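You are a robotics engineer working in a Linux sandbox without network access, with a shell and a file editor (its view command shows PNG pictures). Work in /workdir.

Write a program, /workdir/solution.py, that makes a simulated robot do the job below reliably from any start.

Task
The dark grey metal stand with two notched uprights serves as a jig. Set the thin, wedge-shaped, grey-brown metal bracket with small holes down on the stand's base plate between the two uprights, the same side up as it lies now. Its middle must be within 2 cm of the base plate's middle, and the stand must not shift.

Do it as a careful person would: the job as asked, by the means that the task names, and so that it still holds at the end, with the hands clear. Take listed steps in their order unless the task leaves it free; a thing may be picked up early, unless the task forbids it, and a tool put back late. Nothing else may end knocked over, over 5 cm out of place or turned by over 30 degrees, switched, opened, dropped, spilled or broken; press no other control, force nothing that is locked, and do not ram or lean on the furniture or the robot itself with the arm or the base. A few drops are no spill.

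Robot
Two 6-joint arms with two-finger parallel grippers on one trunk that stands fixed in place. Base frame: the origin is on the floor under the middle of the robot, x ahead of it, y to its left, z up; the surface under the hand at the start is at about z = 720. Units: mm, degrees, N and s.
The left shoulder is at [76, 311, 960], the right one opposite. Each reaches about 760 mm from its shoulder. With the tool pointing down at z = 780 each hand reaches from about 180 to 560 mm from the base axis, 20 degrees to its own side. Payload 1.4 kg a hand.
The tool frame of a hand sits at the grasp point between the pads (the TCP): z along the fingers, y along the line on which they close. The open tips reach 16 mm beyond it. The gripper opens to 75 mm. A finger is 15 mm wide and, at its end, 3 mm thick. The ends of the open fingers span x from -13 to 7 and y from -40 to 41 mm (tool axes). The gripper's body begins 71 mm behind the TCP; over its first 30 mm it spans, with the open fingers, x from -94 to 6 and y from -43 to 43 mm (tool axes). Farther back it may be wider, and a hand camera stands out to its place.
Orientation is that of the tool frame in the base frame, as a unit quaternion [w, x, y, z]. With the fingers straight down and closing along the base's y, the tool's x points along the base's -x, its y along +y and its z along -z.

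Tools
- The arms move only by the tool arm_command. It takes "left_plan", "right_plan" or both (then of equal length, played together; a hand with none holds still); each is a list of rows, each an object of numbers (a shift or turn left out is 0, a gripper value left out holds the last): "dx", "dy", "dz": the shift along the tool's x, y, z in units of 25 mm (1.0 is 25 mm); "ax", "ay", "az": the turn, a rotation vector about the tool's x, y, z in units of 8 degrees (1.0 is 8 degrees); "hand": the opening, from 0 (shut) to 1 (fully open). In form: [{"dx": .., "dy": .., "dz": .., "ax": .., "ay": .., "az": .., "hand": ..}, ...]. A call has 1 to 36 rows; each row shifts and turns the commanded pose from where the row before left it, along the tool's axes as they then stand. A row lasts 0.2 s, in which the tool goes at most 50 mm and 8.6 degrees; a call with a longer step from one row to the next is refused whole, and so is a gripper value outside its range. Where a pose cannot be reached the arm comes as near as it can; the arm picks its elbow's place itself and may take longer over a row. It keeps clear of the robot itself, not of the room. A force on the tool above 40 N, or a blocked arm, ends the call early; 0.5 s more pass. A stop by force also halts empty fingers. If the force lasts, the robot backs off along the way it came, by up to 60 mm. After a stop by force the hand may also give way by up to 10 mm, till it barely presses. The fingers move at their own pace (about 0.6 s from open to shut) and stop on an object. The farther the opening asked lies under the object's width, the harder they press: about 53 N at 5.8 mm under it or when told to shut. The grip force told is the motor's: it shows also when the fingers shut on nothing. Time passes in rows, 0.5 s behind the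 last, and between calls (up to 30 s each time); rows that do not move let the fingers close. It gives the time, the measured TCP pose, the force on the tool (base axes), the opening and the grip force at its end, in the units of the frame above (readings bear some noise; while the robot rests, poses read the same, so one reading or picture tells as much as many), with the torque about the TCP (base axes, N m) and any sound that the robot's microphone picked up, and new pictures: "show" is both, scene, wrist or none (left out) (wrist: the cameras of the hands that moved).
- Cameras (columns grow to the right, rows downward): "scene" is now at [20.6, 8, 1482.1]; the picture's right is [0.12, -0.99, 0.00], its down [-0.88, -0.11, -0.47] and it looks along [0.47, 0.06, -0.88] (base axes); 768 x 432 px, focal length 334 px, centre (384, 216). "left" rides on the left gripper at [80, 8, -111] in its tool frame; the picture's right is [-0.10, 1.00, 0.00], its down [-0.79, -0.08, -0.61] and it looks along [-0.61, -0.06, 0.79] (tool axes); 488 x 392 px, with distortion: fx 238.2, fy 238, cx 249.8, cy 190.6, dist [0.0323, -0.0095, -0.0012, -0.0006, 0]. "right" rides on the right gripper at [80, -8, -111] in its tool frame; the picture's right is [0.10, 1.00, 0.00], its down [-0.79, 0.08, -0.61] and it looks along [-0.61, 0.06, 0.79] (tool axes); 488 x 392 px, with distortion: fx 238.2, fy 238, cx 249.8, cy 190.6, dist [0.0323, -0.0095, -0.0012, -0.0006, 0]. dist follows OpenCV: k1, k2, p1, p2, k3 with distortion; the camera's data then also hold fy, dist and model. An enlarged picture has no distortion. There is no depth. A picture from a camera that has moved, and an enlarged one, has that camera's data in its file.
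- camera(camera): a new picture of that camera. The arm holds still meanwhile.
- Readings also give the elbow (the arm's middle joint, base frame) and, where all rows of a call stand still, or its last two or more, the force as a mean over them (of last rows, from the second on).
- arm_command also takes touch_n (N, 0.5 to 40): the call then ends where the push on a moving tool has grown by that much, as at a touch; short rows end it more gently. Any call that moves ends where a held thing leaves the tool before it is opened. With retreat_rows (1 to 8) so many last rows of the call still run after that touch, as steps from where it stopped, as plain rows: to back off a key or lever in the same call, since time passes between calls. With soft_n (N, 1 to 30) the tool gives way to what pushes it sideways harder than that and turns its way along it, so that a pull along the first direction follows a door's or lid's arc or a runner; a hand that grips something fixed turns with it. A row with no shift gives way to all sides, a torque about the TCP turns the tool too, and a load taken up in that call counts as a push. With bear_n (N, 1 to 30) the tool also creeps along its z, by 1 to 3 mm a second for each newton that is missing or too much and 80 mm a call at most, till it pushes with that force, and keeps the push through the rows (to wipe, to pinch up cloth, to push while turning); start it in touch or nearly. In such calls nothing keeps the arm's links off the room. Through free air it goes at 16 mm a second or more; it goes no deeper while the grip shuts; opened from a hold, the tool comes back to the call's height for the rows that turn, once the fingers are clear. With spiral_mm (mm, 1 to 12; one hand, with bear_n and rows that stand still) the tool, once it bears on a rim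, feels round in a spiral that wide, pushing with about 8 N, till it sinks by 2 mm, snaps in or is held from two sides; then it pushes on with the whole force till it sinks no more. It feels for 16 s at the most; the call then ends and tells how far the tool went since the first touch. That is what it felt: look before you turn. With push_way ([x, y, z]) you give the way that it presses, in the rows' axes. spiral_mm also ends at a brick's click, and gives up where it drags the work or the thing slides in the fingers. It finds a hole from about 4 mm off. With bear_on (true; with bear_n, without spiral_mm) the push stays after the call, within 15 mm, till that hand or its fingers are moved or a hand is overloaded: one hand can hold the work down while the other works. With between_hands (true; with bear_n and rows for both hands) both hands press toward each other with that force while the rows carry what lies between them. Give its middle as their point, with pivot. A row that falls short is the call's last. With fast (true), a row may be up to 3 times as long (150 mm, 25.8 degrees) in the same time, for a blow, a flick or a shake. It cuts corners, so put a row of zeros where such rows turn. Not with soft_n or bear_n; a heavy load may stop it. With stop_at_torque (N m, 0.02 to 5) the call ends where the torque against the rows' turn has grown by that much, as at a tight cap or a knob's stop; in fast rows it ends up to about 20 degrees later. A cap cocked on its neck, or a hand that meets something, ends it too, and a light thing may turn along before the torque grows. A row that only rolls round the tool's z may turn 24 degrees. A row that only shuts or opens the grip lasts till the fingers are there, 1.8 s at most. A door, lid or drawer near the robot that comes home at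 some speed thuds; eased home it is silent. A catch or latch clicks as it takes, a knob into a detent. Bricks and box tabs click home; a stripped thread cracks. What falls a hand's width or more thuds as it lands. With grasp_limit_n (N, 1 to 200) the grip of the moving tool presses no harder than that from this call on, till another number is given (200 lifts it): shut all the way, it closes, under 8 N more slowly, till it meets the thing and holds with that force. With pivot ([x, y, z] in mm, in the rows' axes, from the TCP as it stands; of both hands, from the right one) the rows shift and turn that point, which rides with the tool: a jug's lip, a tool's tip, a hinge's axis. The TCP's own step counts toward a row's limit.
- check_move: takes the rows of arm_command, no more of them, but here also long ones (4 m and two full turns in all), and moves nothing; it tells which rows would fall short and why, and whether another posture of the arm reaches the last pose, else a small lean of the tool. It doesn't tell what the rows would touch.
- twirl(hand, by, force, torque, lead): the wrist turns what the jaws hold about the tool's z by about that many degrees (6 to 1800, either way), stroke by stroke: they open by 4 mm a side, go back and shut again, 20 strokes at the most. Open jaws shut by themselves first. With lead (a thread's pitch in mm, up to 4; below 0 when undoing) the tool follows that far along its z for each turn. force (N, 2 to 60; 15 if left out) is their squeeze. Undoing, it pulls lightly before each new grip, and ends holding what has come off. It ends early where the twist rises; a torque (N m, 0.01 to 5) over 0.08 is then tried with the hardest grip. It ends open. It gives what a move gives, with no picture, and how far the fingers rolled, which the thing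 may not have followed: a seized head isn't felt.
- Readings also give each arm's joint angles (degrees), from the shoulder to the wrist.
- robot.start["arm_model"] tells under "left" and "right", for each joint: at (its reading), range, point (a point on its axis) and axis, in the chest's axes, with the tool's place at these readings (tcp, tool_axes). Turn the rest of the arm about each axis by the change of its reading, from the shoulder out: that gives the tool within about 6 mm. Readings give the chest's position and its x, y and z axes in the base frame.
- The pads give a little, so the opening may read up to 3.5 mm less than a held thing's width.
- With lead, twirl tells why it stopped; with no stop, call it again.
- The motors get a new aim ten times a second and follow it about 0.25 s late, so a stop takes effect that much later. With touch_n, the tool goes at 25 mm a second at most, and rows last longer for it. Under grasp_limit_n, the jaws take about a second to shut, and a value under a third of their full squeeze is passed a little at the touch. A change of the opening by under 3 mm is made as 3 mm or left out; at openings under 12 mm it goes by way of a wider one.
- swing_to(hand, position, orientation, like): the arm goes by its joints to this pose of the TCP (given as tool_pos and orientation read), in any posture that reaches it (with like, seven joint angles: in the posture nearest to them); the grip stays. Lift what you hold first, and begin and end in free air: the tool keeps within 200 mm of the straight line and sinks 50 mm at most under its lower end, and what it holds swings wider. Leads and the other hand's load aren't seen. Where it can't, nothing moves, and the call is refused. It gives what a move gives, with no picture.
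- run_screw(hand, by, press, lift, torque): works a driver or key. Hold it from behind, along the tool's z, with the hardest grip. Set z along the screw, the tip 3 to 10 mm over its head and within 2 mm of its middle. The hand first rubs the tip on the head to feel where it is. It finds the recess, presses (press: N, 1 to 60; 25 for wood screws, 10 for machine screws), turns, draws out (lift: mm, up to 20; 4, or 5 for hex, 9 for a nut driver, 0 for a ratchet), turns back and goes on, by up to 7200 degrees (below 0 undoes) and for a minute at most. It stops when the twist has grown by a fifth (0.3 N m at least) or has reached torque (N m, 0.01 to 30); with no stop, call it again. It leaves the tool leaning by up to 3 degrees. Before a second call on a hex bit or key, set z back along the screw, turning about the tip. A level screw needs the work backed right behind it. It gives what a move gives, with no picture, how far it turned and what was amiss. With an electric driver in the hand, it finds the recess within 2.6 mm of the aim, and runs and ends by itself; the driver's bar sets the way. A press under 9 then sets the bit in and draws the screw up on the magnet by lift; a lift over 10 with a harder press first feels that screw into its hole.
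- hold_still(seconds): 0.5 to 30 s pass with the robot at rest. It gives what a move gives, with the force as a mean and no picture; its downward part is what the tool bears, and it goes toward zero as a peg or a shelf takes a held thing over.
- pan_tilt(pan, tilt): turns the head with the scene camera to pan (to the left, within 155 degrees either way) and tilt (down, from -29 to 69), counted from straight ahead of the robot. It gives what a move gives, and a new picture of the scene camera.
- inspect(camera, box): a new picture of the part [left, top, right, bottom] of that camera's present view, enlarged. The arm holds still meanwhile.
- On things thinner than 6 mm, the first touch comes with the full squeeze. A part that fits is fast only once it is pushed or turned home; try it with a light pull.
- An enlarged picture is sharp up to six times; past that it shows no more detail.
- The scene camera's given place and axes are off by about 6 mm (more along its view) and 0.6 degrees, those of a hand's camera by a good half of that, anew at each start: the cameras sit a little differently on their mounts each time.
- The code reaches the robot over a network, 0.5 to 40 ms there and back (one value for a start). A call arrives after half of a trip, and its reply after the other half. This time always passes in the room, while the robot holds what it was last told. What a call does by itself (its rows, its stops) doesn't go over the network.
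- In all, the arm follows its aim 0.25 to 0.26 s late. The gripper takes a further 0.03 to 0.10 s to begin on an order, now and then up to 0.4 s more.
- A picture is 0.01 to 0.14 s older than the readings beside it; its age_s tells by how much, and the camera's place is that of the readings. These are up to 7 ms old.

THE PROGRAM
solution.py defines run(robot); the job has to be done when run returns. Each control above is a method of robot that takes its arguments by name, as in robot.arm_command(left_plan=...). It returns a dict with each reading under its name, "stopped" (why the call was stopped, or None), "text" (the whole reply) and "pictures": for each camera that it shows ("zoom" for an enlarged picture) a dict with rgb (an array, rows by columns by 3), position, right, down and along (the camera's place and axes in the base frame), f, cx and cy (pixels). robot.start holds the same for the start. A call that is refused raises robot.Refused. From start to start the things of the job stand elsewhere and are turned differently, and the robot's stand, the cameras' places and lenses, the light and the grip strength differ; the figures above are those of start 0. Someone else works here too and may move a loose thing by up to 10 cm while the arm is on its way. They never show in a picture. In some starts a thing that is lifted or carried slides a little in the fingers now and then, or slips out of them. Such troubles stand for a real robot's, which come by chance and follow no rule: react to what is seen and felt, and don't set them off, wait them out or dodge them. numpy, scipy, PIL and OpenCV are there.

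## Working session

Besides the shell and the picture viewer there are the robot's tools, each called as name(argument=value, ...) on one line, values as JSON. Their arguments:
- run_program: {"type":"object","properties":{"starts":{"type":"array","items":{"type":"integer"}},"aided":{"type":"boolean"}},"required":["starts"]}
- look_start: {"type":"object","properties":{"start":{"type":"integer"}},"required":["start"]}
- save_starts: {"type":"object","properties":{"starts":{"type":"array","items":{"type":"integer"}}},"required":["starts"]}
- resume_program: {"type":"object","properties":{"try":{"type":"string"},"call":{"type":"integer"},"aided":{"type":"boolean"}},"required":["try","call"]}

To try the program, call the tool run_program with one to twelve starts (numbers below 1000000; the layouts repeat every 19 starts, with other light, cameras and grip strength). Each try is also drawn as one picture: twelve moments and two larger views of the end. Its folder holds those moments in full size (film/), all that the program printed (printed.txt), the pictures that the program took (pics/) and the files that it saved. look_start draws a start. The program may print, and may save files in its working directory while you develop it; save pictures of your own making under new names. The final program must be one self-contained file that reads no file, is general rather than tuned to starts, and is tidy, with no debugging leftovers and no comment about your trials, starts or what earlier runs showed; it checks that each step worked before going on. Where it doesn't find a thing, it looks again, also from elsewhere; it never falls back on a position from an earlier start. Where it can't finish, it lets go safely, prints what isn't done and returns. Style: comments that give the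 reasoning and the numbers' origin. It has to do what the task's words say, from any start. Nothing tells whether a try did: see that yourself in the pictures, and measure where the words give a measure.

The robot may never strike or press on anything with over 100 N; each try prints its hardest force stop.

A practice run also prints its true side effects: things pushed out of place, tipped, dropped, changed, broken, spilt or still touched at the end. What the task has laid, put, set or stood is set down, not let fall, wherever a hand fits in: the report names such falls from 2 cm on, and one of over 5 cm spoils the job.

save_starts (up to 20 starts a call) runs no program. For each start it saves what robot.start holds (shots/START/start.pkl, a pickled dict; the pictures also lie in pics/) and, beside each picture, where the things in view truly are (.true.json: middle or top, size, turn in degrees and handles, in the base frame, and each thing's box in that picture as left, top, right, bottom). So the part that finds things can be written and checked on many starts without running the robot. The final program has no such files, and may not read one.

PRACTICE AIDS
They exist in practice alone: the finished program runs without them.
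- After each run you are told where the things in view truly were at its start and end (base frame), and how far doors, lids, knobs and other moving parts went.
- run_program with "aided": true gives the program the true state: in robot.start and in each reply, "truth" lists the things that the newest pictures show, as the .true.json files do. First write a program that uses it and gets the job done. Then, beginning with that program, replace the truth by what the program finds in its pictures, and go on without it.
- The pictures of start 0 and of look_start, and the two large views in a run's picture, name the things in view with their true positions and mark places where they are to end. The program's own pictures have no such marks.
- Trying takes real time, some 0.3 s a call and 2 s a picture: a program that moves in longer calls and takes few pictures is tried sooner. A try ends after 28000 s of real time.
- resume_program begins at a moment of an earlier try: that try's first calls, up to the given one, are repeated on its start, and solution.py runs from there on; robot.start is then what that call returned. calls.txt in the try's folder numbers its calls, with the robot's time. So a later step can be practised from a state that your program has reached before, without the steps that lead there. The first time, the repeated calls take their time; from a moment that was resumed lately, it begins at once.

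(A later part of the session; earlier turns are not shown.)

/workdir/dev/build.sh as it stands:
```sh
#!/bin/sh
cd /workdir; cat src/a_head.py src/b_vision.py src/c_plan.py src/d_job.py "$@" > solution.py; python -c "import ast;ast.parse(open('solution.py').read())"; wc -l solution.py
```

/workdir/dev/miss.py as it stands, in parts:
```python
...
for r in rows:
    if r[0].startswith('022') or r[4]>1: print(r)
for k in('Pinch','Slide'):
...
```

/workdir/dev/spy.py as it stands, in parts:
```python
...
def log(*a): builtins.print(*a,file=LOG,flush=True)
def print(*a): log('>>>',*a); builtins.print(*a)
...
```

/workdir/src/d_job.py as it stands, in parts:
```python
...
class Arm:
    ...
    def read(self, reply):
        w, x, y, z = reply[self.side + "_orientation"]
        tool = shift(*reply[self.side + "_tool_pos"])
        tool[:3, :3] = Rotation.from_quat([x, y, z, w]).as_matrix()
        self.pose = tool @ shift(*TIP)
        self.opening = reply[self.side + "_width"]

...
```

run_program(starts=[318251,808291,64765,195505,141166,463141,584267,307229])

```text
start 318251: the program ran to its end; ended at 143 s after 140 calls; force stops 0; side effects: none; picture: runs/023_start318251/film.png
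truly, at the start (base frame, mm): bent shield plate middle [657.0, 114.0, 722.0], turned -135.0 degrees; soldering iron rest middle [361.0, -144.0, 753.0], turned -45.0 degrees; solder sucker plunger middle [482.0, -331.0, 730.0], slid to -0.0 (shut 0.0, open 36.0); blue solder sucker middle [560.0, -253.0, 730.0], turned -135.0 degrees; red meter probe middle [422.0, -413.0, 727.0], turned -135.0 degrees; black meter probe middle [450.0, -441.0, 727.0], turned -135.0 degrees; block battery middle [643.0, -276.0, 744.0], turned -125.0 degrees; small flux brush middle [655.0, -132.0, 724.0], turned -133.0 degrees; red test lead middle [473.0, -507.0, 725.0]; flux tin lid middle [693.0, -170.0, 739.0], turned -135.0 degrees; tin of flux paste middle [693.0, -170.0, 730.0], turned -135.0 degrees; teal multimeter middle [651.0, -410.0, 741.0], turned -135.0 degrees; black test lead middle [509.0, -525.0, 724.0]
truly, at the end (base frame, mm): bent shield plate middle [358.0, -146.0, 730.0], turned -133.0 degrees; soldering iron rest middle [361.0, -144.0, 753.0], turned -45.0 degrees; red meter probe middle [422.0, -413.0, 727.0], turned -135.0 degrees; black meter probe middle [450.0, -441.0, 727.0], turned -135.0 degrees; solder sucker plunger middle [482.0, -331.0, 730.0], slid to -0.0 (shut 0.0, open 36.0); red test lead middle [473.0, -507.0, 725.0]; blue solder sucker middle [560.0, -253.0, 730.0], turned -135.0 degrees; black test lead middle [509.0, -525.0, 724.0]; multimeter dial middle [643.0, -402.0, 757.0], turned to 0.0 degrees (shut 0.0, open 180.0)
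truly, parts that move: solder sucker plunger slides from 0 (shut) to 36 (open) mm: -0 at the start, -0 to -0 on the way, -0 at the end; multimeter dial turns from 0 (shut) to 180 (open) degrees: 0 at the start, 0 to 0 on the way, 0 at the end; solder sucker release button slides from 0 (shut) to 3 (open) mm: -0 at the start, -0 to -0 on the way, -0 at the end; red strip switch turns from -12 (shut) to 12 (open) degrees: -12 at the start, -12 to -12 on the way, -12 at the end
Looking again: the fingertips keep missing their place on the bracket.
Looking again: the fingertips keep missing their place on the bracket.
Done: the bracket lies on the base plate, 0 mm from its middle.

start 808291: the program ran to its end; ended at 66 s after 66 calls; force stops 0; side effects: none; picture: runs/023_start808291/film.png
truly, at the start (base frame, mm): bent shield plate middle [600.0, 97.0, 722.0], turned -135.0 degrees; soldering iron rest middle [388.0, -124.0, 753.0], turned -45.0 degrees; solder sucker plunger middle [518.0, -295.0, 730.0], slid to -0.0 (shut 0.0, open 36.0); blue solder sucker middle [595.0, -218.0, 730.0], turned -135.0 degrees; red meter probe middle [457.0, -378.0, 727.0], turned -135.0 degrees; black meter probe middle [485.0, -406.0, 727.0], turned -135.0 degrees; small flux brush middle [690.0, -97.0, 724.0], turned -133.0 degrees
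truly, at the end (base frame, mm): bent shield plate middle [386.0, -121.0, 730.0], turned -131.0 degrees; soldering iron rest middle [388.0, -124.0, 753.0], turned -45.0 degrees; red meter probe middle [457.0, -378.0, 727.0], turned -135.0 degrees; black meter probe middle [485.0, -406.0, 727.0], turned -135.0 degrees; solder sucker plunger middle [518.0, -295.0, 730.0], slid to -0.0 (shut 0.0, open 36.0); red test lead middle [509.0, -472.0, 725.0]; black test lead middle [545.0, -489.0, 724.0]; blue solder sucker middle [595.0, -218.0, 730.0], turned -135.0 degrees
truly, parts that move: solder sucker plunger slides from 0 (shut) to 36 (open) mm: -0 at the start, -0 to -0 on the way, -0 at the end; solder sucker release button slides from 0 (shut) to 3 (open) mm: -0 at the start, -0 to -0 on the way, -0 at the end; multimeter dial turns from 0 (shut) to 180 (open) degrees: 0 at the start, 0 to 0 on the way, 0 at the end
Looking again: the bracket lies 16 mm from where it was thought to be.
Done: the bracket lies on the base plate, 6 mm from its middle.

start 64765: the program ran to its end; ended at 36 s after 40 calls; force stops 0; side effects: none; picture: runs/023_start64765/film.png
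truly, at the start (base frame, mm): bent shield plate middle [465.0, -30.0, 722.0], turned -135.0 degrees; soldering iron rest middle [381.0, -170.0, 753.0], turned -45.0 degrees; solder sucker plunger middle [482.0, -331.0, 730.0], slid to -0.0 (shut 0.0, open 36.0); red meter probe middle [422.0, -413.0, 727.0], turned -135.0 degrees; black meter probe middle [450.0, -441.0, 727.0], turned -135.0 degrees; blue solder sucker middle [560.0, -253.0, 730.0], turned -135.0 degrees; red test lead middle [473.0, -507.0, 725.0]; block battery middle [643.0, -276.0, 744.0], turned -125.0 degrees; black test lead middle [509.0, -525.0, 724.0]; multimeter dial middle [643.0, -402.0, 757.0], turned to 0.0 degrees (shut 0.0, open 180.0); teal multimeter middle [651.0, -410.0, 741.0], turned -135.0 degrees; small flux brush middle [655.0, -132.0, 724.0], turned -133.0 degrees; flux tin lid middle [693.0, -170.0, 739.0], turned -135.0 degrees
truly, at the end (base frame, mm): bent shield plate middle [376.0, -168.0, 730.0], turned -135.0 degrees; soldering iron rest middle [381.0, -170.0, 753.0], turned -45.0 degrees; red meter probe middle [422.0, -413.0, 727.0], turned -135.0 degrees; black meter probe middle [450.0, -441.0, 727.0], turned -135.0 degrees; solder sucker plunger middle [482.0, -331.0, 730.0], slid to -0.0 (shut 0.0, open 36.0); red test lead middle [473.0, -507.0, 725.0]; blue solder sucker middle [560.0, -253.0, 730.0], turned -135.0 degrees; black test lead middle [509.0, -525.0, 724.0]; multimeter dial middle [643.0, -402.0, 757.0], turned to 0.0 degrees (shut 0.0, open 180.0)
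truly, parts that move: solder sucker plunger slides from 0 (shut) to 36 (open) mm: -0 at the start, -0 to -0 on the way, -0 at the end; multimeter dial turns from 0 (shut) to 180 (open) degrees: 0 at the start, 0 to 0 on the way, 0 at the end; solder sucker release button slides from 0 (shut) to 3 (open) mm: -0 at the start, -0 to -0 on the way, -0 at the end
Done: the bracket lies on the base plate, 5 mm from its middle.

start 195505: the program ran to its end; ended at 40 s after 44 calls; force stops 0; side effects: none; picture: runs/023_start195505/film.png
truly, at the start (base frame, mm): bent shield plate middle [503.0, 66.0, 722.0], turned -135.0 degrees; soldering iron rest middle [464.0, -119.0, 753.0], turned -45.0 degrees; red meter probe middle [493.0, -342.0, 727.0], turned -135.0 degrees; solder sucker plunger middle [553.0, -260.0, 730.0], slid to -0.0 (shut 0.0, open 36.0); black meter probe middle [521.0, -370.0, 727.0], turned -135.0 degrees; blue solder sucker middle [630.0, -183.0, 730.0], turned -135.0 degrees; red test lead middle [544.0, -437.0, 725.0]; black test lead middle [580.0, -454.0, 724.0]; block battery middle [714.0, -205.0, 744.0], turned -125.0 degrees
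truly, at the end (base frame, mm): bent shield plate middle [463.0, -121.0, 730.0], turned -134.0 degrees; soldering iron rest middle [464.0, -119.0, 753.0], turned -45.0 degrees; red meter probe middle [493.0, -342.0, 727.0], turned -135.0 degrees; black meter probe middle [521.0, -370.0, 727.0], turned -135.0 degrees; solder sucker plunger middle [553.0, -260.0, 730.0], slid to -0.0 (shut 0.0, open 36.0); red test lead middle [544.0, -437.0, 725.0]; black test lead middle [580.0, -454.0, 724.0]
truly, parts that move: solder sucker plunger slides from 0 (shut) to 36 (open) mm: -0 at the start, -0 to -0 on the way, -0 at the end; solder sucker release button slides from 0 (shut) to 3 (open) mm: -0 at the start, -0 to -0 on the way, -0 at the end; multimeter dial turns from 0 (shut) to 180 (open) degrees: 0 at the start, 0 to 0 on the way, 0 at the end
Done: the bracket lies on the base plate, 1 mm from its middle.

start 141166: the program ran to its end; ended at 265 s after 173 calls; force stops 0; side effects: none; picture: runs/023_start141166/film.png
truly, at the start (base frame, mm): bent shield plate middle [628.0, 93.0, 722.0], turned -135.0 degrees; soldering iron rest middle [501.0, -98.0, 753.0], turned -45.0 degrees
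truly, at the end (base frame, mm): bent shield plate middle [504.0, -96.0, 730.0], turned -134.0 degrees; soldering iron rest middle [501.0, -98.0, 753.0], turned -45.0 degrees; red meter probe middle [493.0, -413.0, 727.0], turned -135.0 degrees; black meter probe middle [521.0, -441.0, 727.0], turned -135.0 degrees; solder sucker plunger middle [553.0, -331.0, 730.0], slid to -0.0 (shut 0.0, open 36.0); red test lead middle [544.0, -507.0, 725.0]; blue solder sucker middle [630.0, -253.0, 730.0], turned -135.0 degrees; black test lead middle [580.0, -525.0, 724.0]
truly, parts that move: solder sucker plunger slides from 0 (shut) to 36 (open) mm: -0 at the start, -0 to -0 on the way, -0 at the end; solder sucker release button slides from 0 (shut) to 3 (open) mm: -0 at the start, -0 to -0 on the way, -0 at the end; red strip switch turns from -12 (shut) to 12 (open) degrees: -12 at the start, -12 to -12 on the way, -12 at the end; multimeter dial turns from 0 (shut) to 180 (open) degrees: 0 at the start, 0 to 0 on the way, 0 at the end
Looking again: the fingertips keep missing their place on the bracket.
Looking again: the fingertips keep missing their place on the bracket.
Looking again: the right arm did not get to its aim.
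Looking again: the fingertips keep missing their place on the bracket.
Looking again: the bracket lies 20 mm from where it was thought to be.
Done: the bracket lies on the base plate, 8 mm from its middle.

start 463141: the program ran to its end; ended at 36 s after 38 calls; force stops 0; side effects: none; picture: runs/023_start463141/film.png
truly, at the start (base frame, mm): bent shield plate middle [604.0, -10.0, 722.0], turned -135.0 degrees; soldering iron rest middle [522.0, -180.0, 753.0], turned -45.0 degrees; solder sucker plunger middle [482.0, -331.0, 730.0], slid to -0.0 (shut 0.0, open 36.0); blue solder sucker middle [560.0, -253.0, 730.0], turned -135.0 degrees; red meter probe middle [422.0, -413.0, 727.0], turned -135.0 degrees; black meter probe middle [450.0, -441.0, 727.0], turned -135.0 degrees; small flux brush middle [655.0, -132.0, 724.0], turned -133.0 degrees
truly, at the end (base frame, mm): bent shield plate middle [527.0, -181.0, 730.0], turned -136.0 degrees; soldering iron rest middle [522.0, -180.0, 753.0], turned -45.0 degrees; red meter probe middle [422.0, -413.0, 727.0], turned -135.0 degrees; black meter probe middle [450.0, -441.0, 727.0], turned -135.0 degrees; solder sucker plunger middle [482.0, -331.0, 730.0], slid to -0.0 (shut 0.0, open 36.0); solder sucker release button middle [518.0, -295.0, 743.0], slid to -0.0 (shut 0.0, open 3.0); red test lead middle [473.0, -507.0, 725.0]; blue solder sucker middle [560.0, -253.0, 730.0], turned -135.0 degrees; black test lead middle [509.0, -525.0, 724.0]
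truly, parts that move: solder sucker plunger slides from 0 (shut) to 36 (open) mm: -0 at the start, -0 to -0 on the way, -0 at the end; multimeter dial turns from 0 (shut) to 180 (open) degrees: 0 at the start, 0 to 0 on the way, 0 at the end; solder sucker release button slides from 0 (shut) to 3 (open) mm: -0 at the start, -0 to -0 on the way, -0 at the end; red strip switch turns from -12 (shut) to 12 (open) degrees: -12 at the start, -12 to -12 on the way, -12 at the end
Done: the bracket lies on the base plate, 8 mm from its middle.

start 584267: the program ran to its end; ended at 55 s after 58 calls; force stops 0; side effects: none; picture: runs/023_start584267/film.png
truly, at the start (base frame, mm): bent shield plate middle [588.0, -59.0, 722.0], turned -135.0 degrees; soldering iron rest middle [453.0, -179.0, 753.0], turned -45.0 degrees; red meter probe middle [457.0, -378.0, 727.0], turned -135.0 degrees; solder sucker plunger middle [518.0, -295.0, 730.0], slid to -0.0 (shut 0.0, open 36.0); black meter probe middle [485.0, -406.0, 727.0], turned -135.0 degrees; blue solder sucker middle [595.0, -218.0, 730.0], turned -135.0 degrees; red test lead middle [509.0, -472.0, 725.0]; black test lead middle [545.0, -489.0, 724.0]
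truly, at the end (base frame, mm): bent shield plate middle [457.0, -180.0, 730.0], turned -134.0 degrees; soldering iron rest middle [453.0, -179.0, 753.0], turned -45.0 degrees; red meter probe middle [457.0, -378.0, 727.0], turned -135.0 degrees; black meter probe middle [485.0, -406.0, 727.0], turned -135.0 degrees; solder sucker plunger middle [518.0, -295.0, 730.0], slid to -0.0 (shut 0.0, open 36.0); red test lead middle [509.0, -472.0, 725.0]; solder sucker release button middle [554.0, -259.0, 743.0], slid to -0.0 (shut 0.0, open 3.0); black test lead middle [545.0, -489.0, 724.0]; blue solder sucker middle [595.0, -218.0, 730.0], turned -135.0 degrees
truly, parts that move: solder sucker plunger slides from 0 (shut) to 36 (open) mm: -0 at the start, -0 to -0 on the way, -0 at the end; solder sucker release button slides from 0 (shut) to 3 (open) mm: -0 at the start, -0 to -0 on the way, -0 at the end; multimeter dial turns from 0 (shut) to 180 (open) degrees: 0 at the start, 0 to 0 on the way, 0 at the end; red strip switch turns from -12 (shut) to 12 (open) degrees: -12 at the start, -12 to -12 on the way, -12 at the end
Done: the bracket lies on the base plate, 7 mm from its middle.

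start 307229: the program ran to its end; ended at 64 s after 63 calls; force stops 0; side effects: none; picture: runs/023_start307229/film.png
truly, at the start (base frame, mm): bent shield plate middle [600.0, 72.0, 722.0], turned -135.0 degrees; soldering iron rest middle [533.0, -130.0, 753.0], turned -45.0 degrees; solder sucker plunger middle [553.0, -331.0, 730.0], slid to -0.0 (shut 0.0, open 36.0); red meter probe middle [493.0, -413.0, 727.0], turned -135.0 degrees; blue solder sucker middle [630.0, -253.0, 730.0], turned -135.0 degrees; black meter probe middle [521.0, -441.0, 727.0], turned -135.0 degrees; block battery middle [714.0, -276.0, 744.0], turned -125.0 degrees; red test lead middle [544.0, -507.0, 725.0]
truly, at the end (base frame, mm): bent shield plate middle [534.0, -128.0, 730.0], turned -136.0 degrees; soldering iron rest middle [533.0, -130.0, 753.0], turned -45.0 degrees; red meter probe middle [493.0, -413.0, 727.0], turned -135.0 degrees; black meter probe middle [521.0, -441.0, 727.0], turned -135.0 degrees; solder sucker plunger middle [553.0, -331.0, 730.0], slid to -0.0 (shut 0.0, open 36.0); red test lead middle [544.0, -507.0, 725.0]; blue solder sucker middle [630.0, -253.0, 730.0], turned -135.0 degrees
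truly, parts that move: solder sucker plunger slides from 0 (shut) to 36 (open) mm: -0 at the start, -0 to -0 on the way, -0 at the end; solder sucker release button slides from 0 (shut) to 3 (open) mm: -0 at the start, -0 to -0 on the way, -0 at the end; red strip switch turns from -12 (shut) to 12 (open) degrees: -12 at the start, -12 to -12 on the way, -12 at the end; multimeter dial turns from 0 (shut) to 180 (open) degrees: 0 at the start, 0 to 0 on the way, 0 at the end
Looking again: the bracket lies 19 mm from where it was thought to be.
Done: the bracket lies on the base plate, 6 mm from its middle.
```

```bash
cd /workdir && dev/build.sh; sed -i "s/startswith('022')/startswith(('023_start318251','023_start141166'))/" dev/miss.py; python dev/miss.py 023; python - <<'EOF'
import re
L=open('/workdir/runs/023_start141166/log.txt').read().split('\n')
out=[]
for l in L:
    if l.startswith('       lag'): out[-1]+='  '+l.strip()
    elif 'plate 1' in l or 'bared 0.0' in l: pass
    else: out.append(l[:150])
print('\n'.join(out[:190]))
EOF
```

```text
944 solution.py
('023_start141166', 'Slide', 'left', 35, 1, array([ 1.9, -5.9,  7.1]))
('023_start141166', 'Slide', 'left', 35, 2, array([ 7.2, -4.8,  6.9]))
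('023_start141166', 'Slide', 'left', 35, 3, array([ 3.6, -2.8,  6.7]))
('023_start141166', 'Slide', 'left', 45, 1, array([ 1.1, -5.4,  7.6]))
('023_start141166', 'Slide', 'left', 45, 2, array([ 4.7, -1.9,  6.9]))
('023_start141166', 'Slide', 'left', 45, 3, array([ 3.9, -2.1,  7.1]))
('023_start141166', 'Slide', 'left', 45, 1, array([ 3.3, -3. ,  6.2]))
('023_start141166', 'Slide', 'left', 45, 2, array([ 5. , -2.4,  6.6]))
('023_start141166', 'Slide', 'left', 45, 3, array([ 3.6, -2.4,  6.2]))
('023_start141166', 'Slide', 'left', 35, 1, array([ 3.3, -3.2,  3.6]))
('023_start141166', 'Pinch', 'right', 35, 1, array([ 3.3,  0.8, -0.2]))
('023_start318251', 'Slide', 'left', 35, 1, array([ 2.6, -5.6,  6.4]))
('023_start318251', 'Slide', 'left', 35, 2, array([ 5.6, -4.2,  6.5]))
('023_start318251', 'Slide', 'left', 35, 3, array([ 6.7, -5.1,  6. ]))
('023_start318251', 'Slide', 'left', 45, 1, array([  2.6, -10.5,  -0.1]))
('023_start318251', 'Slide', 'left', 35, 1, array([-1. , -8. ,  8.7]))
('023_start318251', 'Slide', 'left', 35, 2, array([  6.9, -11.2,   9.5]))
('023_start318251', 'Slide', 'left', 35, 3, array([  6. , -11. ,   9.3]))
('023_start318251', 'Slide', 'left', 35, 1, array([-1.7, -3.9,  4.7]))
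('023_start318251', 'Pinch', 'right', 35, 1, array([ 3.8, -0. , -4.4]))
Pinch 8
   along [2.1 2.5 3.1 4.2 4.7 4.9]
   across [0.  0.2 0.8 2.  2.3 2.4]
   above [-6.3 -5.  -0.3  1.9  2.   2.1]
   horizontal [3.6 4.6 4.9 5. ]
Slide 21
   along [1.  1.7 3.6 6.7 7.  7.2]
   across [ 1.9  2.1  4.2 10.5 11.1 11.2]
   above [-3.   0.8  6.5  8.7  9.4  9.5]
   horizontal [ 5.5 10.8 12.8 13.2]
  1.5 left 5 [266.7, 341.3, 985.0] [4.4, 0.0, 1.4] 75.0   lag [-1.8 -1.4  1. ] h 249
  3.5 right 7 [266.4, -341.8, 988.2] [-0.7, 1.3, 0.1] 75.0   lag [-1.5  1.9 -2.2] h 252
    see 1 bracket 1 match 1.86 [630.4  99.4 720. ] -135 vs guess [-1.3 -0.7 -0. ] [-0.   0.   0.7]
SURVEY scene [630.4  99.4 720. ] -135 [501.5 -91.5] -135 rel [-226.   -44.6] 
PLAN ('Slide', ('left', 35, 27), array([  20, -140]))
  13.8 left 11 [584.7, 125.9, 876.2] [-10.5, 2.8, 1.0] 0.0   lag [ 5.3  2.3 -7.1] h 143
  14.9 left 3 [603.2, 118.8, 829.0] [-9.9, 2.9, 1.8] 0.0   lag [ 3.9  3.7 -4.9] h 96
    see 2 bracket 1 match 1.79 [637.6  92.2 721. ] -137 vs guess [-0.  10.1  1. ] [ 1.2  1.8 -1.3]
  16.4 left 4 [629.1, 106.8, 770.3] [-10.6, 2.7, 3.5] 0.0   lag [ 4.5  0.9 -6.2] h 37
  17.3 left 2 [632.5, 106.2, 745.5] [-7.9, 2.5, 2.9] 0.0   lag [ 5.6  2.4 -3.6] h 13
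    see 3 bracket 1 match 1.76 [633.4  95.  721.6] -137 vs guess [-1.3 -2.6  1.7] [ 0.1  0.2 -0.2]
  18.5 left 3 [636.5, 107.8, 743.1] [-4.5, 0.8, 1.9] 0.0   lag [  1.5   5.  -11. ] h 10
  19.3 left 1 [639.7, 107.6, 742.8] [2.2, -1.2, 3.3] 0.0   lag [ -4.7   7.1 -16.9] h 10
    see 4 bracket 1 match 1.74 [637.   96.6 721.7] -137 vs guess [-3.7  1.3 -0.1] [ 0.2 -0.   0.2]
  21.3 left 7 [614.3, 111.6, 825.2] [6.3, -0.5, -1.7] 0.0   lag [3.1 3.5 7.9] h 92
  22.7 left 4 [631.6, 108.7, 768.5] [-7.4, 1.4, 1.8] 0.0   lag [ 4.6  3.4 -2.6] h 36
  23.6 left 2 [635.9, 109.3, 749.5] [-4.4, 0.6, 3.0] 0.0   lag [ 4.9  6.1 -2.3] h 17
  24.7 left 3 [639.5, 112.1, 743.1] [-9.4, 0.9, 3.6] 0.0   lag [ 1.4  6.1 -9.7] h 10
  25.4 left 1 [642.5, 111.4, 742.8] [-1.0, -0.2, 3.0] 0.0   lag [ -4.2   6.9 -15.6] h 10
    see 5 bracket 1 match 1.75 [635.5  97.  721.7] -137 vs guess [ 0.8 -1.4  0.1] [ 0.1 -0.2  0. ]
  27.4 left 7 [619.7, 113.5, 826.7] [11.2, -2.3, -1.8] 0.0   lag [0.4 5.3 6.4] h 94
  28.8 left 4 [630.9, 109.8, 771.5] [-1.0, 1.7, 0.6] 0.0   lag [ 3.8  2.7 -5.6] h 39
  29.7 left 2 [633.5, 110.7, 749.3] [-8.6, 1.4, 3.2] 0.0   lag [ 4.9  4.5 -5.1] h 16
  30.8 left 3 [638.3, 111.1, 743.5] [-3.1, -0.2, 2.2] 0.0   lag [  1.1   6.  -12.9] h 11
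  31.5 left 1 [641.4, 110.7, 742.4] [0.4, -0.3, 3.9] 0.0   lag [ -5.    7.5 -18. ] h 10
    see 6 bracket 1 match 1.75 [638.5  96.  721.7] -136 vs guess [-1.5  2.8 -0.1] [0.  0.2 0.1]
  33.5 left 7 [616.3, 115.5, 829.2] [7.6, -1.6, -2.6] 0.0   lag [2.9 2.7 3.6] h 96
  34.9 left 4 [632.1, 110.6, 772.2] [-7.5, 2.2, 3.4] 0.0   lag [ 5.5  0.9 -6.4] h 39
  35.8 left 2 [637.2, 109.9, 747.8] [-11.1, 2.2, 4.0] 0.0   lag [ 5.9  2.6 -4.4] h 15
>>> Looking again: the fingertips keep missing their place on the bracket.
  37.7 left 7 [604.0, 118.6, 863.0] [10.1, -3.2, -1.7] 0.0   lag [-1.1  2.5  4.8] h 130
  40.5 left 11 [266.4, 337.0, 985.3] [3.4, -0.1, 2.1] 0.0   lag [-1.3  3.2  0.7] h 249
    see 8 bracket 1 match 1.86 [631.5  97.7 720. ] -135 vs guess [ 0.6 -0.1 -0. ] [-0.   0.   1.1]
SURVEY scene [631.5  97.7 720. ] -135 [501.4 -91.9] -135 rel [-226.   -42.9] 
PLAN ('Slide', ('left', 45, 26), array([  20, -140]))
  51.3 left 11 [584.7, 122.6, 870.3] [-7.5, 2.5, 0.8] 0.0   lag [ 8.4 -2.7 -2.6] h 139
  52.4 left 3 [601.5, 116.7, 822.8] [-7.1, 1.4, 1.7] 0.0   lag [ 8.7 -2.5 -0.1] h 91
    see 9 bracket 1 match 1.79 [639.7  91.7 722.9] -136 vs guess [-3.8  2.   2.7] [ 1.2  2.6 -1.1]
  53.9 left 4 [626.2, 111.2, 767.2] [-7.7, 1.3, 2.7] 0.0   lag [ 6.6 -4.4 -3.2] h 36
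  54.8 left 2 [633.6, 106.3, 748.6] [-7.1, 2.8, 2.9] 0.0   lag [ 5.8 -3.9 -3.7] h 17
    see 10 bracket 1 match 1.78 [635.3  93.7 722.5] -136 vs guess [-1.8 -2.3  1. ] [ 0.7 -0.9 -0.5]
  56.0 left 3 [637.2, 106.9, 742.2] [-4.5, 1.1, 4.7] 0.0   lag [  0.9  -0.8 -11.4] h 11
  56.8 left 1 [638.5, 106.6, 742.2] [1.6, -0.3, 3.1] 0.0   lag [ -4.    1.7 -17.7] h 12
    see 11 bracket 1 match 1.76 [638.7  94.7 722.7] -137 vs guess [-3.1  1.6  0. ] [ 0.2 -0.1 -0.4]
  58.7 left 7 [612.9, 114.0, 827.7] [5.5, -1.7, -2.4] 0.0   lag [3.4 0.5 5. ] h 97
  60.1 left 4 [628.3, 113.1, 767.0] [-6.0, 0.3, 3.2] 0.0   lag [ 7.7 -2.3 -2.1] h 36
  61.0 left 2 [636.0, 111.4, 748.6] [-8.4, 1.6, 4.3] 0.0   lag [ 7.6 -2.8 -1.8] h 18
  62.1 left 3 [641.1, 110.1, 742.7] [-5.4, 1.0, 3.6] 0.0   lag [ 2.2 -2.  -9.8] h 12
  62.8 left 1 [642.8, 109.4, 742.1] [0.6, -0.1, 4.0] 0.0   lag [ -3.4  -0.7 -15.4] h 12
    see 12 bracket 1 match 1.76 [641.2  92.9 723. ] -137 vs guess [-0.6  3.   0.2] [-0.1  0.7 -0.2]
  64.8 left 7 [618.7, 119.4, 825.0] [4.3, -1.6, -2.9] 0.0   lag [ 1.9 -1.9  7.5] h 94
  66.2 left 4 [633.0, 113.6, 768.0] [-7.6, 0.8, 3.6] 0.0   lag [ 5.5 -4.6 -2.6] h 37
  67.1 left 2 [638.5, 110.0, 749.4] [-9.3, 3.0, 5.5] 0.0   lag [ 5.4 -5.5 -2.7] h 18
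  68.2 left 3 [641.3, 106.1, 742.4] [-8.2, 2.7, 5.6] 0.0   lag [ 2.4 -2.4 -9.9] h 12
  68.9 left 1 [644.3, 107.0, 742.3] [-2.0, 0.3, 2.8] 0.0   lag [ -2.9  -1.2 -16. ] h 12
    see 13 bracket 1 match 1.75 [643.3  91.1 723. ] -138 vs guess [-0.3  2.8 -0.1] [ 0.2 -0.1 -0.5]
  70.9 left 7 [617.8, 114.6, 826.2] [5.3, -2.3, -2.9] 0.0   lag [4.3 0.4 6.5] h 95
  72.3 left 4 [634.0, 109.7, 767.0] [-6.3, 1.4, 3.1] 0.0   lag [ 6.7 -2.5 -1.6] h 36
  73.2 left 2 [639.4, 108.2, 749.1] [-6.6, 1.2, 3.1] 0.0   lag [ 8.  -3.4 -1.3] h 18
>>> Looking again: the fingertips keep missing their place on the bracket.
  75.1 left 7 [604.7, 120.9, 861.9] [7.1, -2.0, -2.6] 0.0   lag [ 2.  -0.6  4. ] h 131
  77.8 left 11 [266.5, 337.2, 991.0] [3.8, 0.3, 1.2] 0.0   lag [-1.5  2.8 -5. ] h 255
    see 15 bracket 1 match 1.87 [639.5  94.  720. ] -136 vs guess [ 0.3 -0.4  0. ] [-0.   0.  -0.3]
SURVEY scene [639.5  94.  720. ] -136 [501.6 -92. ] -135 rel [-229.   -34.8] 
PLAN ('Slide', ('right', 55, -99), array([ 40, -80]))
  90.1 right 14 [600.9, 67.6, 864.5] [-9.4, -6.7, 1.3] 0.0   lag [ 2.6 -1.3  0.7] h 135
  91.2 right 3 [615.5, 77.1, 820.1] [-7.6, -5.1, 2.6] 0.0   lag [ 2.9 -0.6  0.1] h 91
    see 16 bracket 1 match 1.35 [650.3  94.2 720. ] -138 vs guess [-7.9  7.3  0. ] [-1.3  0.5 -1.8]
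  92.7 right 4 [648.6, 93.2, 766.0] [-11.8, -7.3, 3.9] 0.0   lag [ 0.7 -4.2 -6. ] h 37
  93.6 right 2 [651.9, 91.9, 752.6] [-10.8, -4.5, 6.1] 0.0   lag [ -2.2  -7.1 -14.8] h 24
    see 17 bracket 1 match 1.22 [654.3  82.7 723. ] -140 vs guess [ 4.4 10.1  3.2] [ 1.7  0.2 -2.3]
  95.2 right 5 [656.2, 89.2, 751.1] [-3.6, 1.1, 4.6] 0.0   lag [ -6.1 -18.1 -33.9] h 23
  95.9 right 1 [656.6, 87.9, 750.3] [1.8, 2.6, 2.7] 0.0 
>>> Looking again: the right arm did not get to its aim.
  97.9 right 7 [626.3, 62.9, 816.8] [7.4, 4.0, -3.1] 0.0 
  101.4 right 15 [263.9, -336.0, 997.3] [2.3, 0.8, -0.3] 0.0   lag [  1.   -4.  -11.3] h 261
    see 19 bracket 1 match 1.83 [634.   87.5 720. ] -138 vs guess [-1.  -1.1 -0. ] [-0.   0.  -1.9]
SURVEY scene [634.   87.5 720. ] -138 [501.3 -92. ] -135 rel [-220.6  -33.9] 
PLAN ('Slide', ('left', 45, 28), array([  20, -160]))
  112.0 left 11 [588.5, 117.1, 866.1] [-7.2, 2.7, 1.9] 0.0   lag [ 7.8 -6.9  2.3] h 135
  113.2 left 3 [605.6, 111.7, 821.2] [-7.7, 1.3, 3.3] 0.0   lag [ 7.8 -7.5  2.2] h 90
    see 20 bracket 1 match 1.78 [641.9  81.8 723.6] -139 vs guess [-3.7  1.4  2.6] [ 1.3  2.2 -1.3]
  114.6 left 4 [630.0, 102.7, 763.9] [-4.8, 0.7, 4.0] 0.0   lag [ 6.1 -5.1  0.9] h 33
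  115.5 left 2 [634.6, 98.1, 747.1] [-7.7, 2.6, 5.0] 0.0   lag [ 7.6 -5.6  2.5] h 16
    see 21 bracket 1 match 1.75 [637.   82.7 723.4] -139 vs guess [ 0.5 -1.7  1.1] [ 0.5  0.2 -0.2]
  116.7 left 3 [638.3, 97.3, 742.7] [-5.2, 1.9, 3.3] 0.0   lag [ 3.8 -4.3 -4.5] h 12
  117.5 left 1 [640.8, 97.3, 742.0] [-5.6, 1.7, 5.3] 0.0   lag [ -1.6  -3.4 -10. ] h 11
    see 22 bracket 1 match 1.77 [639.7  82.9 723.5] -139 vs guess [-2.1  1.6 -0. ] [-0.  0. -0.]
  119.4 left 7 [614.4, 106.6, 823.5] [6.3, -2.3, -3.7] 0.0   lag [ 4.1 -1.3  8.8] h 93
  120.8 left 4 [629.0, 104.0, 764.4] [-8.5, 1.9, 3.8] 0.0   lag [ 8.3 -5.3  1.5] h 33
  121.7 left 2 [637.0, 100.1, 749.2] [-6.7, 2.1, 2.2] 0.0   lag [ 8.5 -6.6  2.2] h 18
  122.8 left 3 [641.5, 97.4, 743.0] [-5.4, 1.6, 4.3] 0.0   lag [ 4.2 -5.2 -5.1] h 12
  123.5 left 1 [643.6, 96.7, 742.5] [-0.9, 0.1, 1.7] 0.0   lag [ -1.1  -3.4 -10.8] h 12
    see 23 bracket 1 match 1.75 [641.1  81.  723.7] -139 vs guess [0.1 2.3 0.1] [-0.  -0.2 -0. ]
  125.5 left 7 [616.1, 106.4, 824.6] [7.0, -2.4, -2.7] 0.0   lag [ 5.2 -1.7  8.3] h 94
  126.9 left 4 [633.7, 101.0, 765.0] [-8.3, 1.6, 2.5] 0.0   lag [ 5.1 -4.1  1. ] h 34
  127.8 left 2 [637.9, 98.3, 751.3] [-5.7, 1.7, 2.9] 0.0   lag [ 6.  -5.5 -0.3] h 20
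  129.1 left 4 [642.1, 95.5, 742.5] [-7.6, 1.5, 4.3] 0.0   lag [ 2.4 -3.9 -7. ] h 12
  129.8 left 1 [644.6, 94.9, 742.3] [-2.2, 0.9, 2.9] 0.0   lag [ -2.7  -2.2 -13. ] h 12
    see 24 bracket 1 match 1.74 [643.4  79.6 724. ] -139 vs guess [-0.8  2.5  0.2] [ 0.  0. -0.]
  131.8 left 7 [619.0, 104.5, 821.5] [8.2, -3.1, -4.1] 0.0   lag [ 3.4 -1.6 11.2] h 91
  133.2 left 4 [631.2, 101.1, 765.6] [-7.4, 1.7, 3.0] 0.0   lag [ 9.8 -5.5  0.7] h 35
  134.1 left 2 [644.6, 96.1, 752.5] [-5.4, 1.7, 2.1] 0.0   lag [ 6.1 -6.  -1.7] h 22
>>> Looking again: the fingertips keep missing their place on the bracket.
  136.0 left 7 [607.7, 110.7, 856.4] [7.9, -2.3, -2.3] 0.0   lag [ 5.6 -3.4  9.6] h 125
  138.9 left 12 [260.7, 343.1, 985.8] [3.9, -0.7, 2.7] 0.0   lag [ 4.3 -3.1  0.2] h 250
    see 26 bracket 1 match 1.84 [640.9  84.4 720. ] -138 vs guess [-0.9  0.3  0. ] [-0.  0. -2.]
SURVEY scene [640.9  84.4 720. ] -138 [501.4 -91.6] -135 rel [-222.9  -26.6] 
PLAN ('Slide', ('left', 35, -62), array([-80, -20]))
  173.6 left 12 [609.9, 107.5, 873.7] [-12.3, 4.0, -0.9] 0.0   lag [-2.3 -6.4  0.5] h 138
  174.8 left 3 [625.3, 101.9, 830.5] [-4.2, 1.1, 0.6] 0.0   lag [-0.6 -6.9 -1.2] h 95
    see 27 bracket 1 match 1.81 [652.4  66.  724.7] -139 vs guess [ 2.7 13.6  2.4] [ 1.4  1.4 -1.4]
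  176.2 left 4 [653.1, 83.0, 771.1] [-15.2, 4.9, 1.8] 0.0   lag [-1.5 -7.1 -0.4] h 35
  177.2 left 2 [651.1, 74.6, 754.3] [-12.9, 6.1, 2.8] 0.0   lag [-0.9 -5.8  0.1] h 18
    see 28 bracket 1 match 1.73 [652.6  63.4 725.8] -139 vs guess [0.3 4.3 2. ] [0.4 0.5 0.7]
  178.4 left 3 [655.5, 72.1, 746.7] [-8.3, 3.3, 2.5] 0.0   lag [-2.7 -5.4 -3.8] h 11
  179.1 left 1 [657.6, 71.4, 746.6] [3.0, -0.8, 1.2] 0.0   lag [-6.1 -4.4 -9.7] h 11
    see 29 bracket 1 match 1.74 [652.4  63.8 725.9] -138 vs guess [-0.1 -0.3  0.1] [-0.   0.1  0.4]
    offset [  9.3 -17.7   4. ] miss [-5.8 -0.  -0.3]
  181.5 left 9 [587.6, 49.6, 744.7] [6.5, -2.7, 1.2] 0.0   lag [-16.8  -2.4  -8.1] h 9
  182.4 left 2 [577.4, 50.8, 744.8] [6.4, -2.5, -0.3] 0.0   lag [-17.2  -1.6  -8.2] h 9
  184.7 left 9 [544.6, 67.3, 862.3] [5.3, -2.4, -2.6] 0.0   lag [-2.5 -4.3  8.4] h 127
  187.5 left 11 [266.5, 343.8, 981.6] [3.6, -0.9, 1.2] 0.0   lag [-1.5 -3.8  4.4] h 246
    see 31 bracket 1 match 1.84 [559.5  63.6 720. ] -139 vs guess [-2.2 -0.1  0. ] [ 0.   0.  -2.6]
SURVEY scene [559.5  63.6 720. ] -139 [501.3 -92.3] -135 rel [-151.2  -69.7] 
PLAN ('Pinch', ('right', 35, -18), [array([560.,  64.]), array([545.,  78.]), array([438., -28.]), array([501., -92.])])
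  222.4 right 13 [545.1, 30.7, 874.2] [-11.6, -8.7, -1.9] 27.0   lag [-4.   5.4 -2.1] h 138
  223.5 right 3 [557.1, 38.8, 828.4] [-11.1, -8.0, -0.5] 27.0   lag [ 0.6  4.6 -1.2] h 92
    see 32 bracket 1 match 1.74 [557.7  78.3 728.6] -139 vs guess [ -0.4 -20.6   8.4] [-1.1  4.7 -0.5]
>>> Looking again: the bracket lies 20 mm from where it was thought to be.
  224.7 right 3 [551.7, 32.1, 857.9] [6.2, 4.5, -0.6] 27.0   lag [ 0.9  4.9 13.2] h 122
  227.8 right 13 [265.6, -343.4, 985.5] [-2.0, 1.0, -1.5] 27.0   lag [-0.7  3.5  0.5] h 249
    see 34 bracket 1 match 1.83 [560.3  63.8 720. ] -139 vs guess [-0.1  0.3  0. ] [ 0.   0.  -2.6]
SURVEY scene [560.3  63.8 720. ] -139 [502.1 -92.1] -135 rel [-151.1  -69.6] 
PLAN ('Pinch', ('right', 35, -18), [array([560.,  64.]), array([546.,  78.]), array([439., -28.]), array([502., -92.])])
  238.4 right 13 [534.5, 43.7, 878.1] [-11.1, -8.9, -0.1] 27.0   lag [-1.5 -2.6 -2.8] h 142
  239.5 right 3 [547.2, 49.8, 833.4] [-11.9, -8.7, 0.8] 27.0   lag [ 2.4 -1.3 -3. ] h 97
    see 35 bracket 1 match 1.76 [557.6  76.  729.6] -139 vs guess [-1.5 -9.7  6.2] [-0.9  4.  -0.7]
  240.8 right 3 [560.8, 61.1, 781.1] [-5.9, -5.4, 2.0] 27.0   lag [ 0.6 -0.6 -6.3] h 46
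  241.7 right 2 [562.6, 61.2, 760.2] [-1.6, -0.8, 2.3] 27.0   lag [-0.7 -1.3 -7.8] h 25
    see 36 bracket 1 match 1.74 [553.8  70.8 730.1] -139 vs guess [-0.   0.2  2. ] [-0.6 -0.2  0.1]
  242.9 right 3 [562.3, 60.8, 747.0] [-6.1, -4.0, 3.8] 27.0   lag [-1.5 -2.1 -8.2] h 11
  243.7 right 1 [564.3, 61.8, 746.7] [-8.0, -5.7, 5.0] 27.0   lag [ -4.1  -3.7 -14. ] h 11
    see 37 bracket 1 match 1.59 [554.   70.6 730.3] -139 vs guess [-0.   0.3  0.2] [-0.2 -0.   0.1]
    offset [-6.7  7.1  8.2] miss [-2.6  0.8  2.1]
  245.2 right 4 [564.5, 62.2, 746.9] [-3.7, -2.4, 3.5] 0.0   lag [ -4.4  -4.2 -14.2] h 11
  246.8 right 5 [559.4, 58.3, 782.5] [-7.5, -5.5, 0.6] 0.0   lag [2.6 1.8 0.6] h 47
    see 38 bracket 1 match 1.71 [546.5  71.9 765.4] -139 vs guess [ 0.6 -5.8 -0.3] [-0.6 -1.9 -0.2]
    see 39 bracket 3 match 1.38 [530.1  58.2 780.2] -142 vs guess [24.3 -7.1  5.8] [ 2.   3.1 -3.4]
    held ('1.71', [2.0, -5.0, 1.0]) ('1.38', [26.0, 3.0, -8.0])
  249.4 right 10 [436.9, -32.6, 773.7] [4.7, 4.6, -2.6] 0.0   lag [4.1 1.6 9.5] h 38
    see 40 bracket 1 match 1.65 [423.3 -19.7 755.6] -136 vs guess [ 0.2 -5.8 -1.1] [-0.6 -1.2  0.1]
    see 41 bracket 3 match 1.42 [429.9 -14.1 749.3] -135 vs guess [-10.7  -4.6  -7.6] [ 8.4 18.6  0.8]
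    held ('1.65', [2.0, -6.0, 1.0]) ('1.42', [-6.0, -8.0, 6.0])
  250.5 right 1 [437.6, -33.8, 779.7] [1.4, 2.0, -4.1] 0.0   lag [ 7.6  4.4 13.1] h 44
  252.4 right 7 [509.4, -90.7, 796.0] [-5.3, -1.7, 0.7] 0.0   lag [2.4 0.  0.1] h 60
    see 42 bracket 1 match 1.58 [494.4 -79.9 779.9] -136 vs guess [ 3.  -5.4  0.9] [ 0.  -1.8 -0.2]
    see 43 bracket 3 match 1.37 [502.6 -72.5 773.6] -134 vs guess [-9.7 -4.5 -6. ] [10.4 20.3  0.9]
    held ('1.58', [5.0, -4.0, -1.0]) ('1.37', [-6.0, -8.0, 4.0])
    see 44 bay 1 match 1.76 [504.8 -78.8 728.9] -136 vs guess [-12.1   1.6  -1.2] [-0.2  2.9 -0.5]
  253.3 right 1 [511.9, -99.6, 795.2] [1.8, 1.1, -0.2] 0.0   lag [-0.4 -0.7  0.9] h 59
    see 45 bracket 1 match 1.50 [493.9 -90.7 783.2] -135 vs guess [ 6.4 -6.2  5.1] [-0.4  0.5  0.4]
    see 46 bracket 3 match 1.29 [502.2 -83.2 776.5] -133 vs guess [-5.6 -5.5 -3.1] [ 9.8 21.3  1.4]
    held ('1.50', [8.0, -4.0, -5.0]) ('1.29', [-3.0, -7.0, -0.0])
    see 47 bay 1 match 1.75 [507.9 -76.3 729.7] -136 vs guess [-16.    2.1  -0.4] [-0.   3.1 -0.4]
  255.6 right 8 [510.6, -100.2, 761.5] [-0.3, -0.1, 2.9] 0.0   lag [ 0.9 -0.1 -2.5] h 26
  256.3 right 1 [510.8, -99.7, 757.2] [-1.3, -0.6, 1.9] 0.0   lag [ 1.6 -0.2 -2.2] h 21
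  257.1 right 1 [513.2, -98.9, 755.8] [-5.4, -2.7, 3.3] 0.0   lag [-0.1 -1.  -4.8] h 20
  257.8 right 1 [513.2, -98.7, 756.3] [-2.2, -0.2, 1.4] 0.0   lag [-0.1 -1.2 -1.3] h 20
  259.3 right 4 [512.9, -99.0, 756.2] [-1.5, 0.4, 1.5] 14.0   lag [ 0.2 -0.8 -1.2] h 20
  261.2 right 7 [484.6, -114.4, 863.6] [3.7, 2.8, -2.5] 14.0   lag [-1.6  0.   7.4] h 128
  263.7 right 9 [264.4, -340.2, 980.7] [-1.6, 1.1, -2.3] 14.0   lag [0.8 0.1 5.2] h 245
    see 49 bracket 1 match 1.82 [505.6 -89.9 728. ] -135 vs guess [ 1.7 -4.6 -0. ] [-0.  -0.   1.3]
SURVEY scene [505.6 -89.9 728. ] -135 [501.4 -92. ] -135 rel [-4.4  1.4] 
>>> Done: the bracket lies on the base plate, 8 mm from its middle.
```

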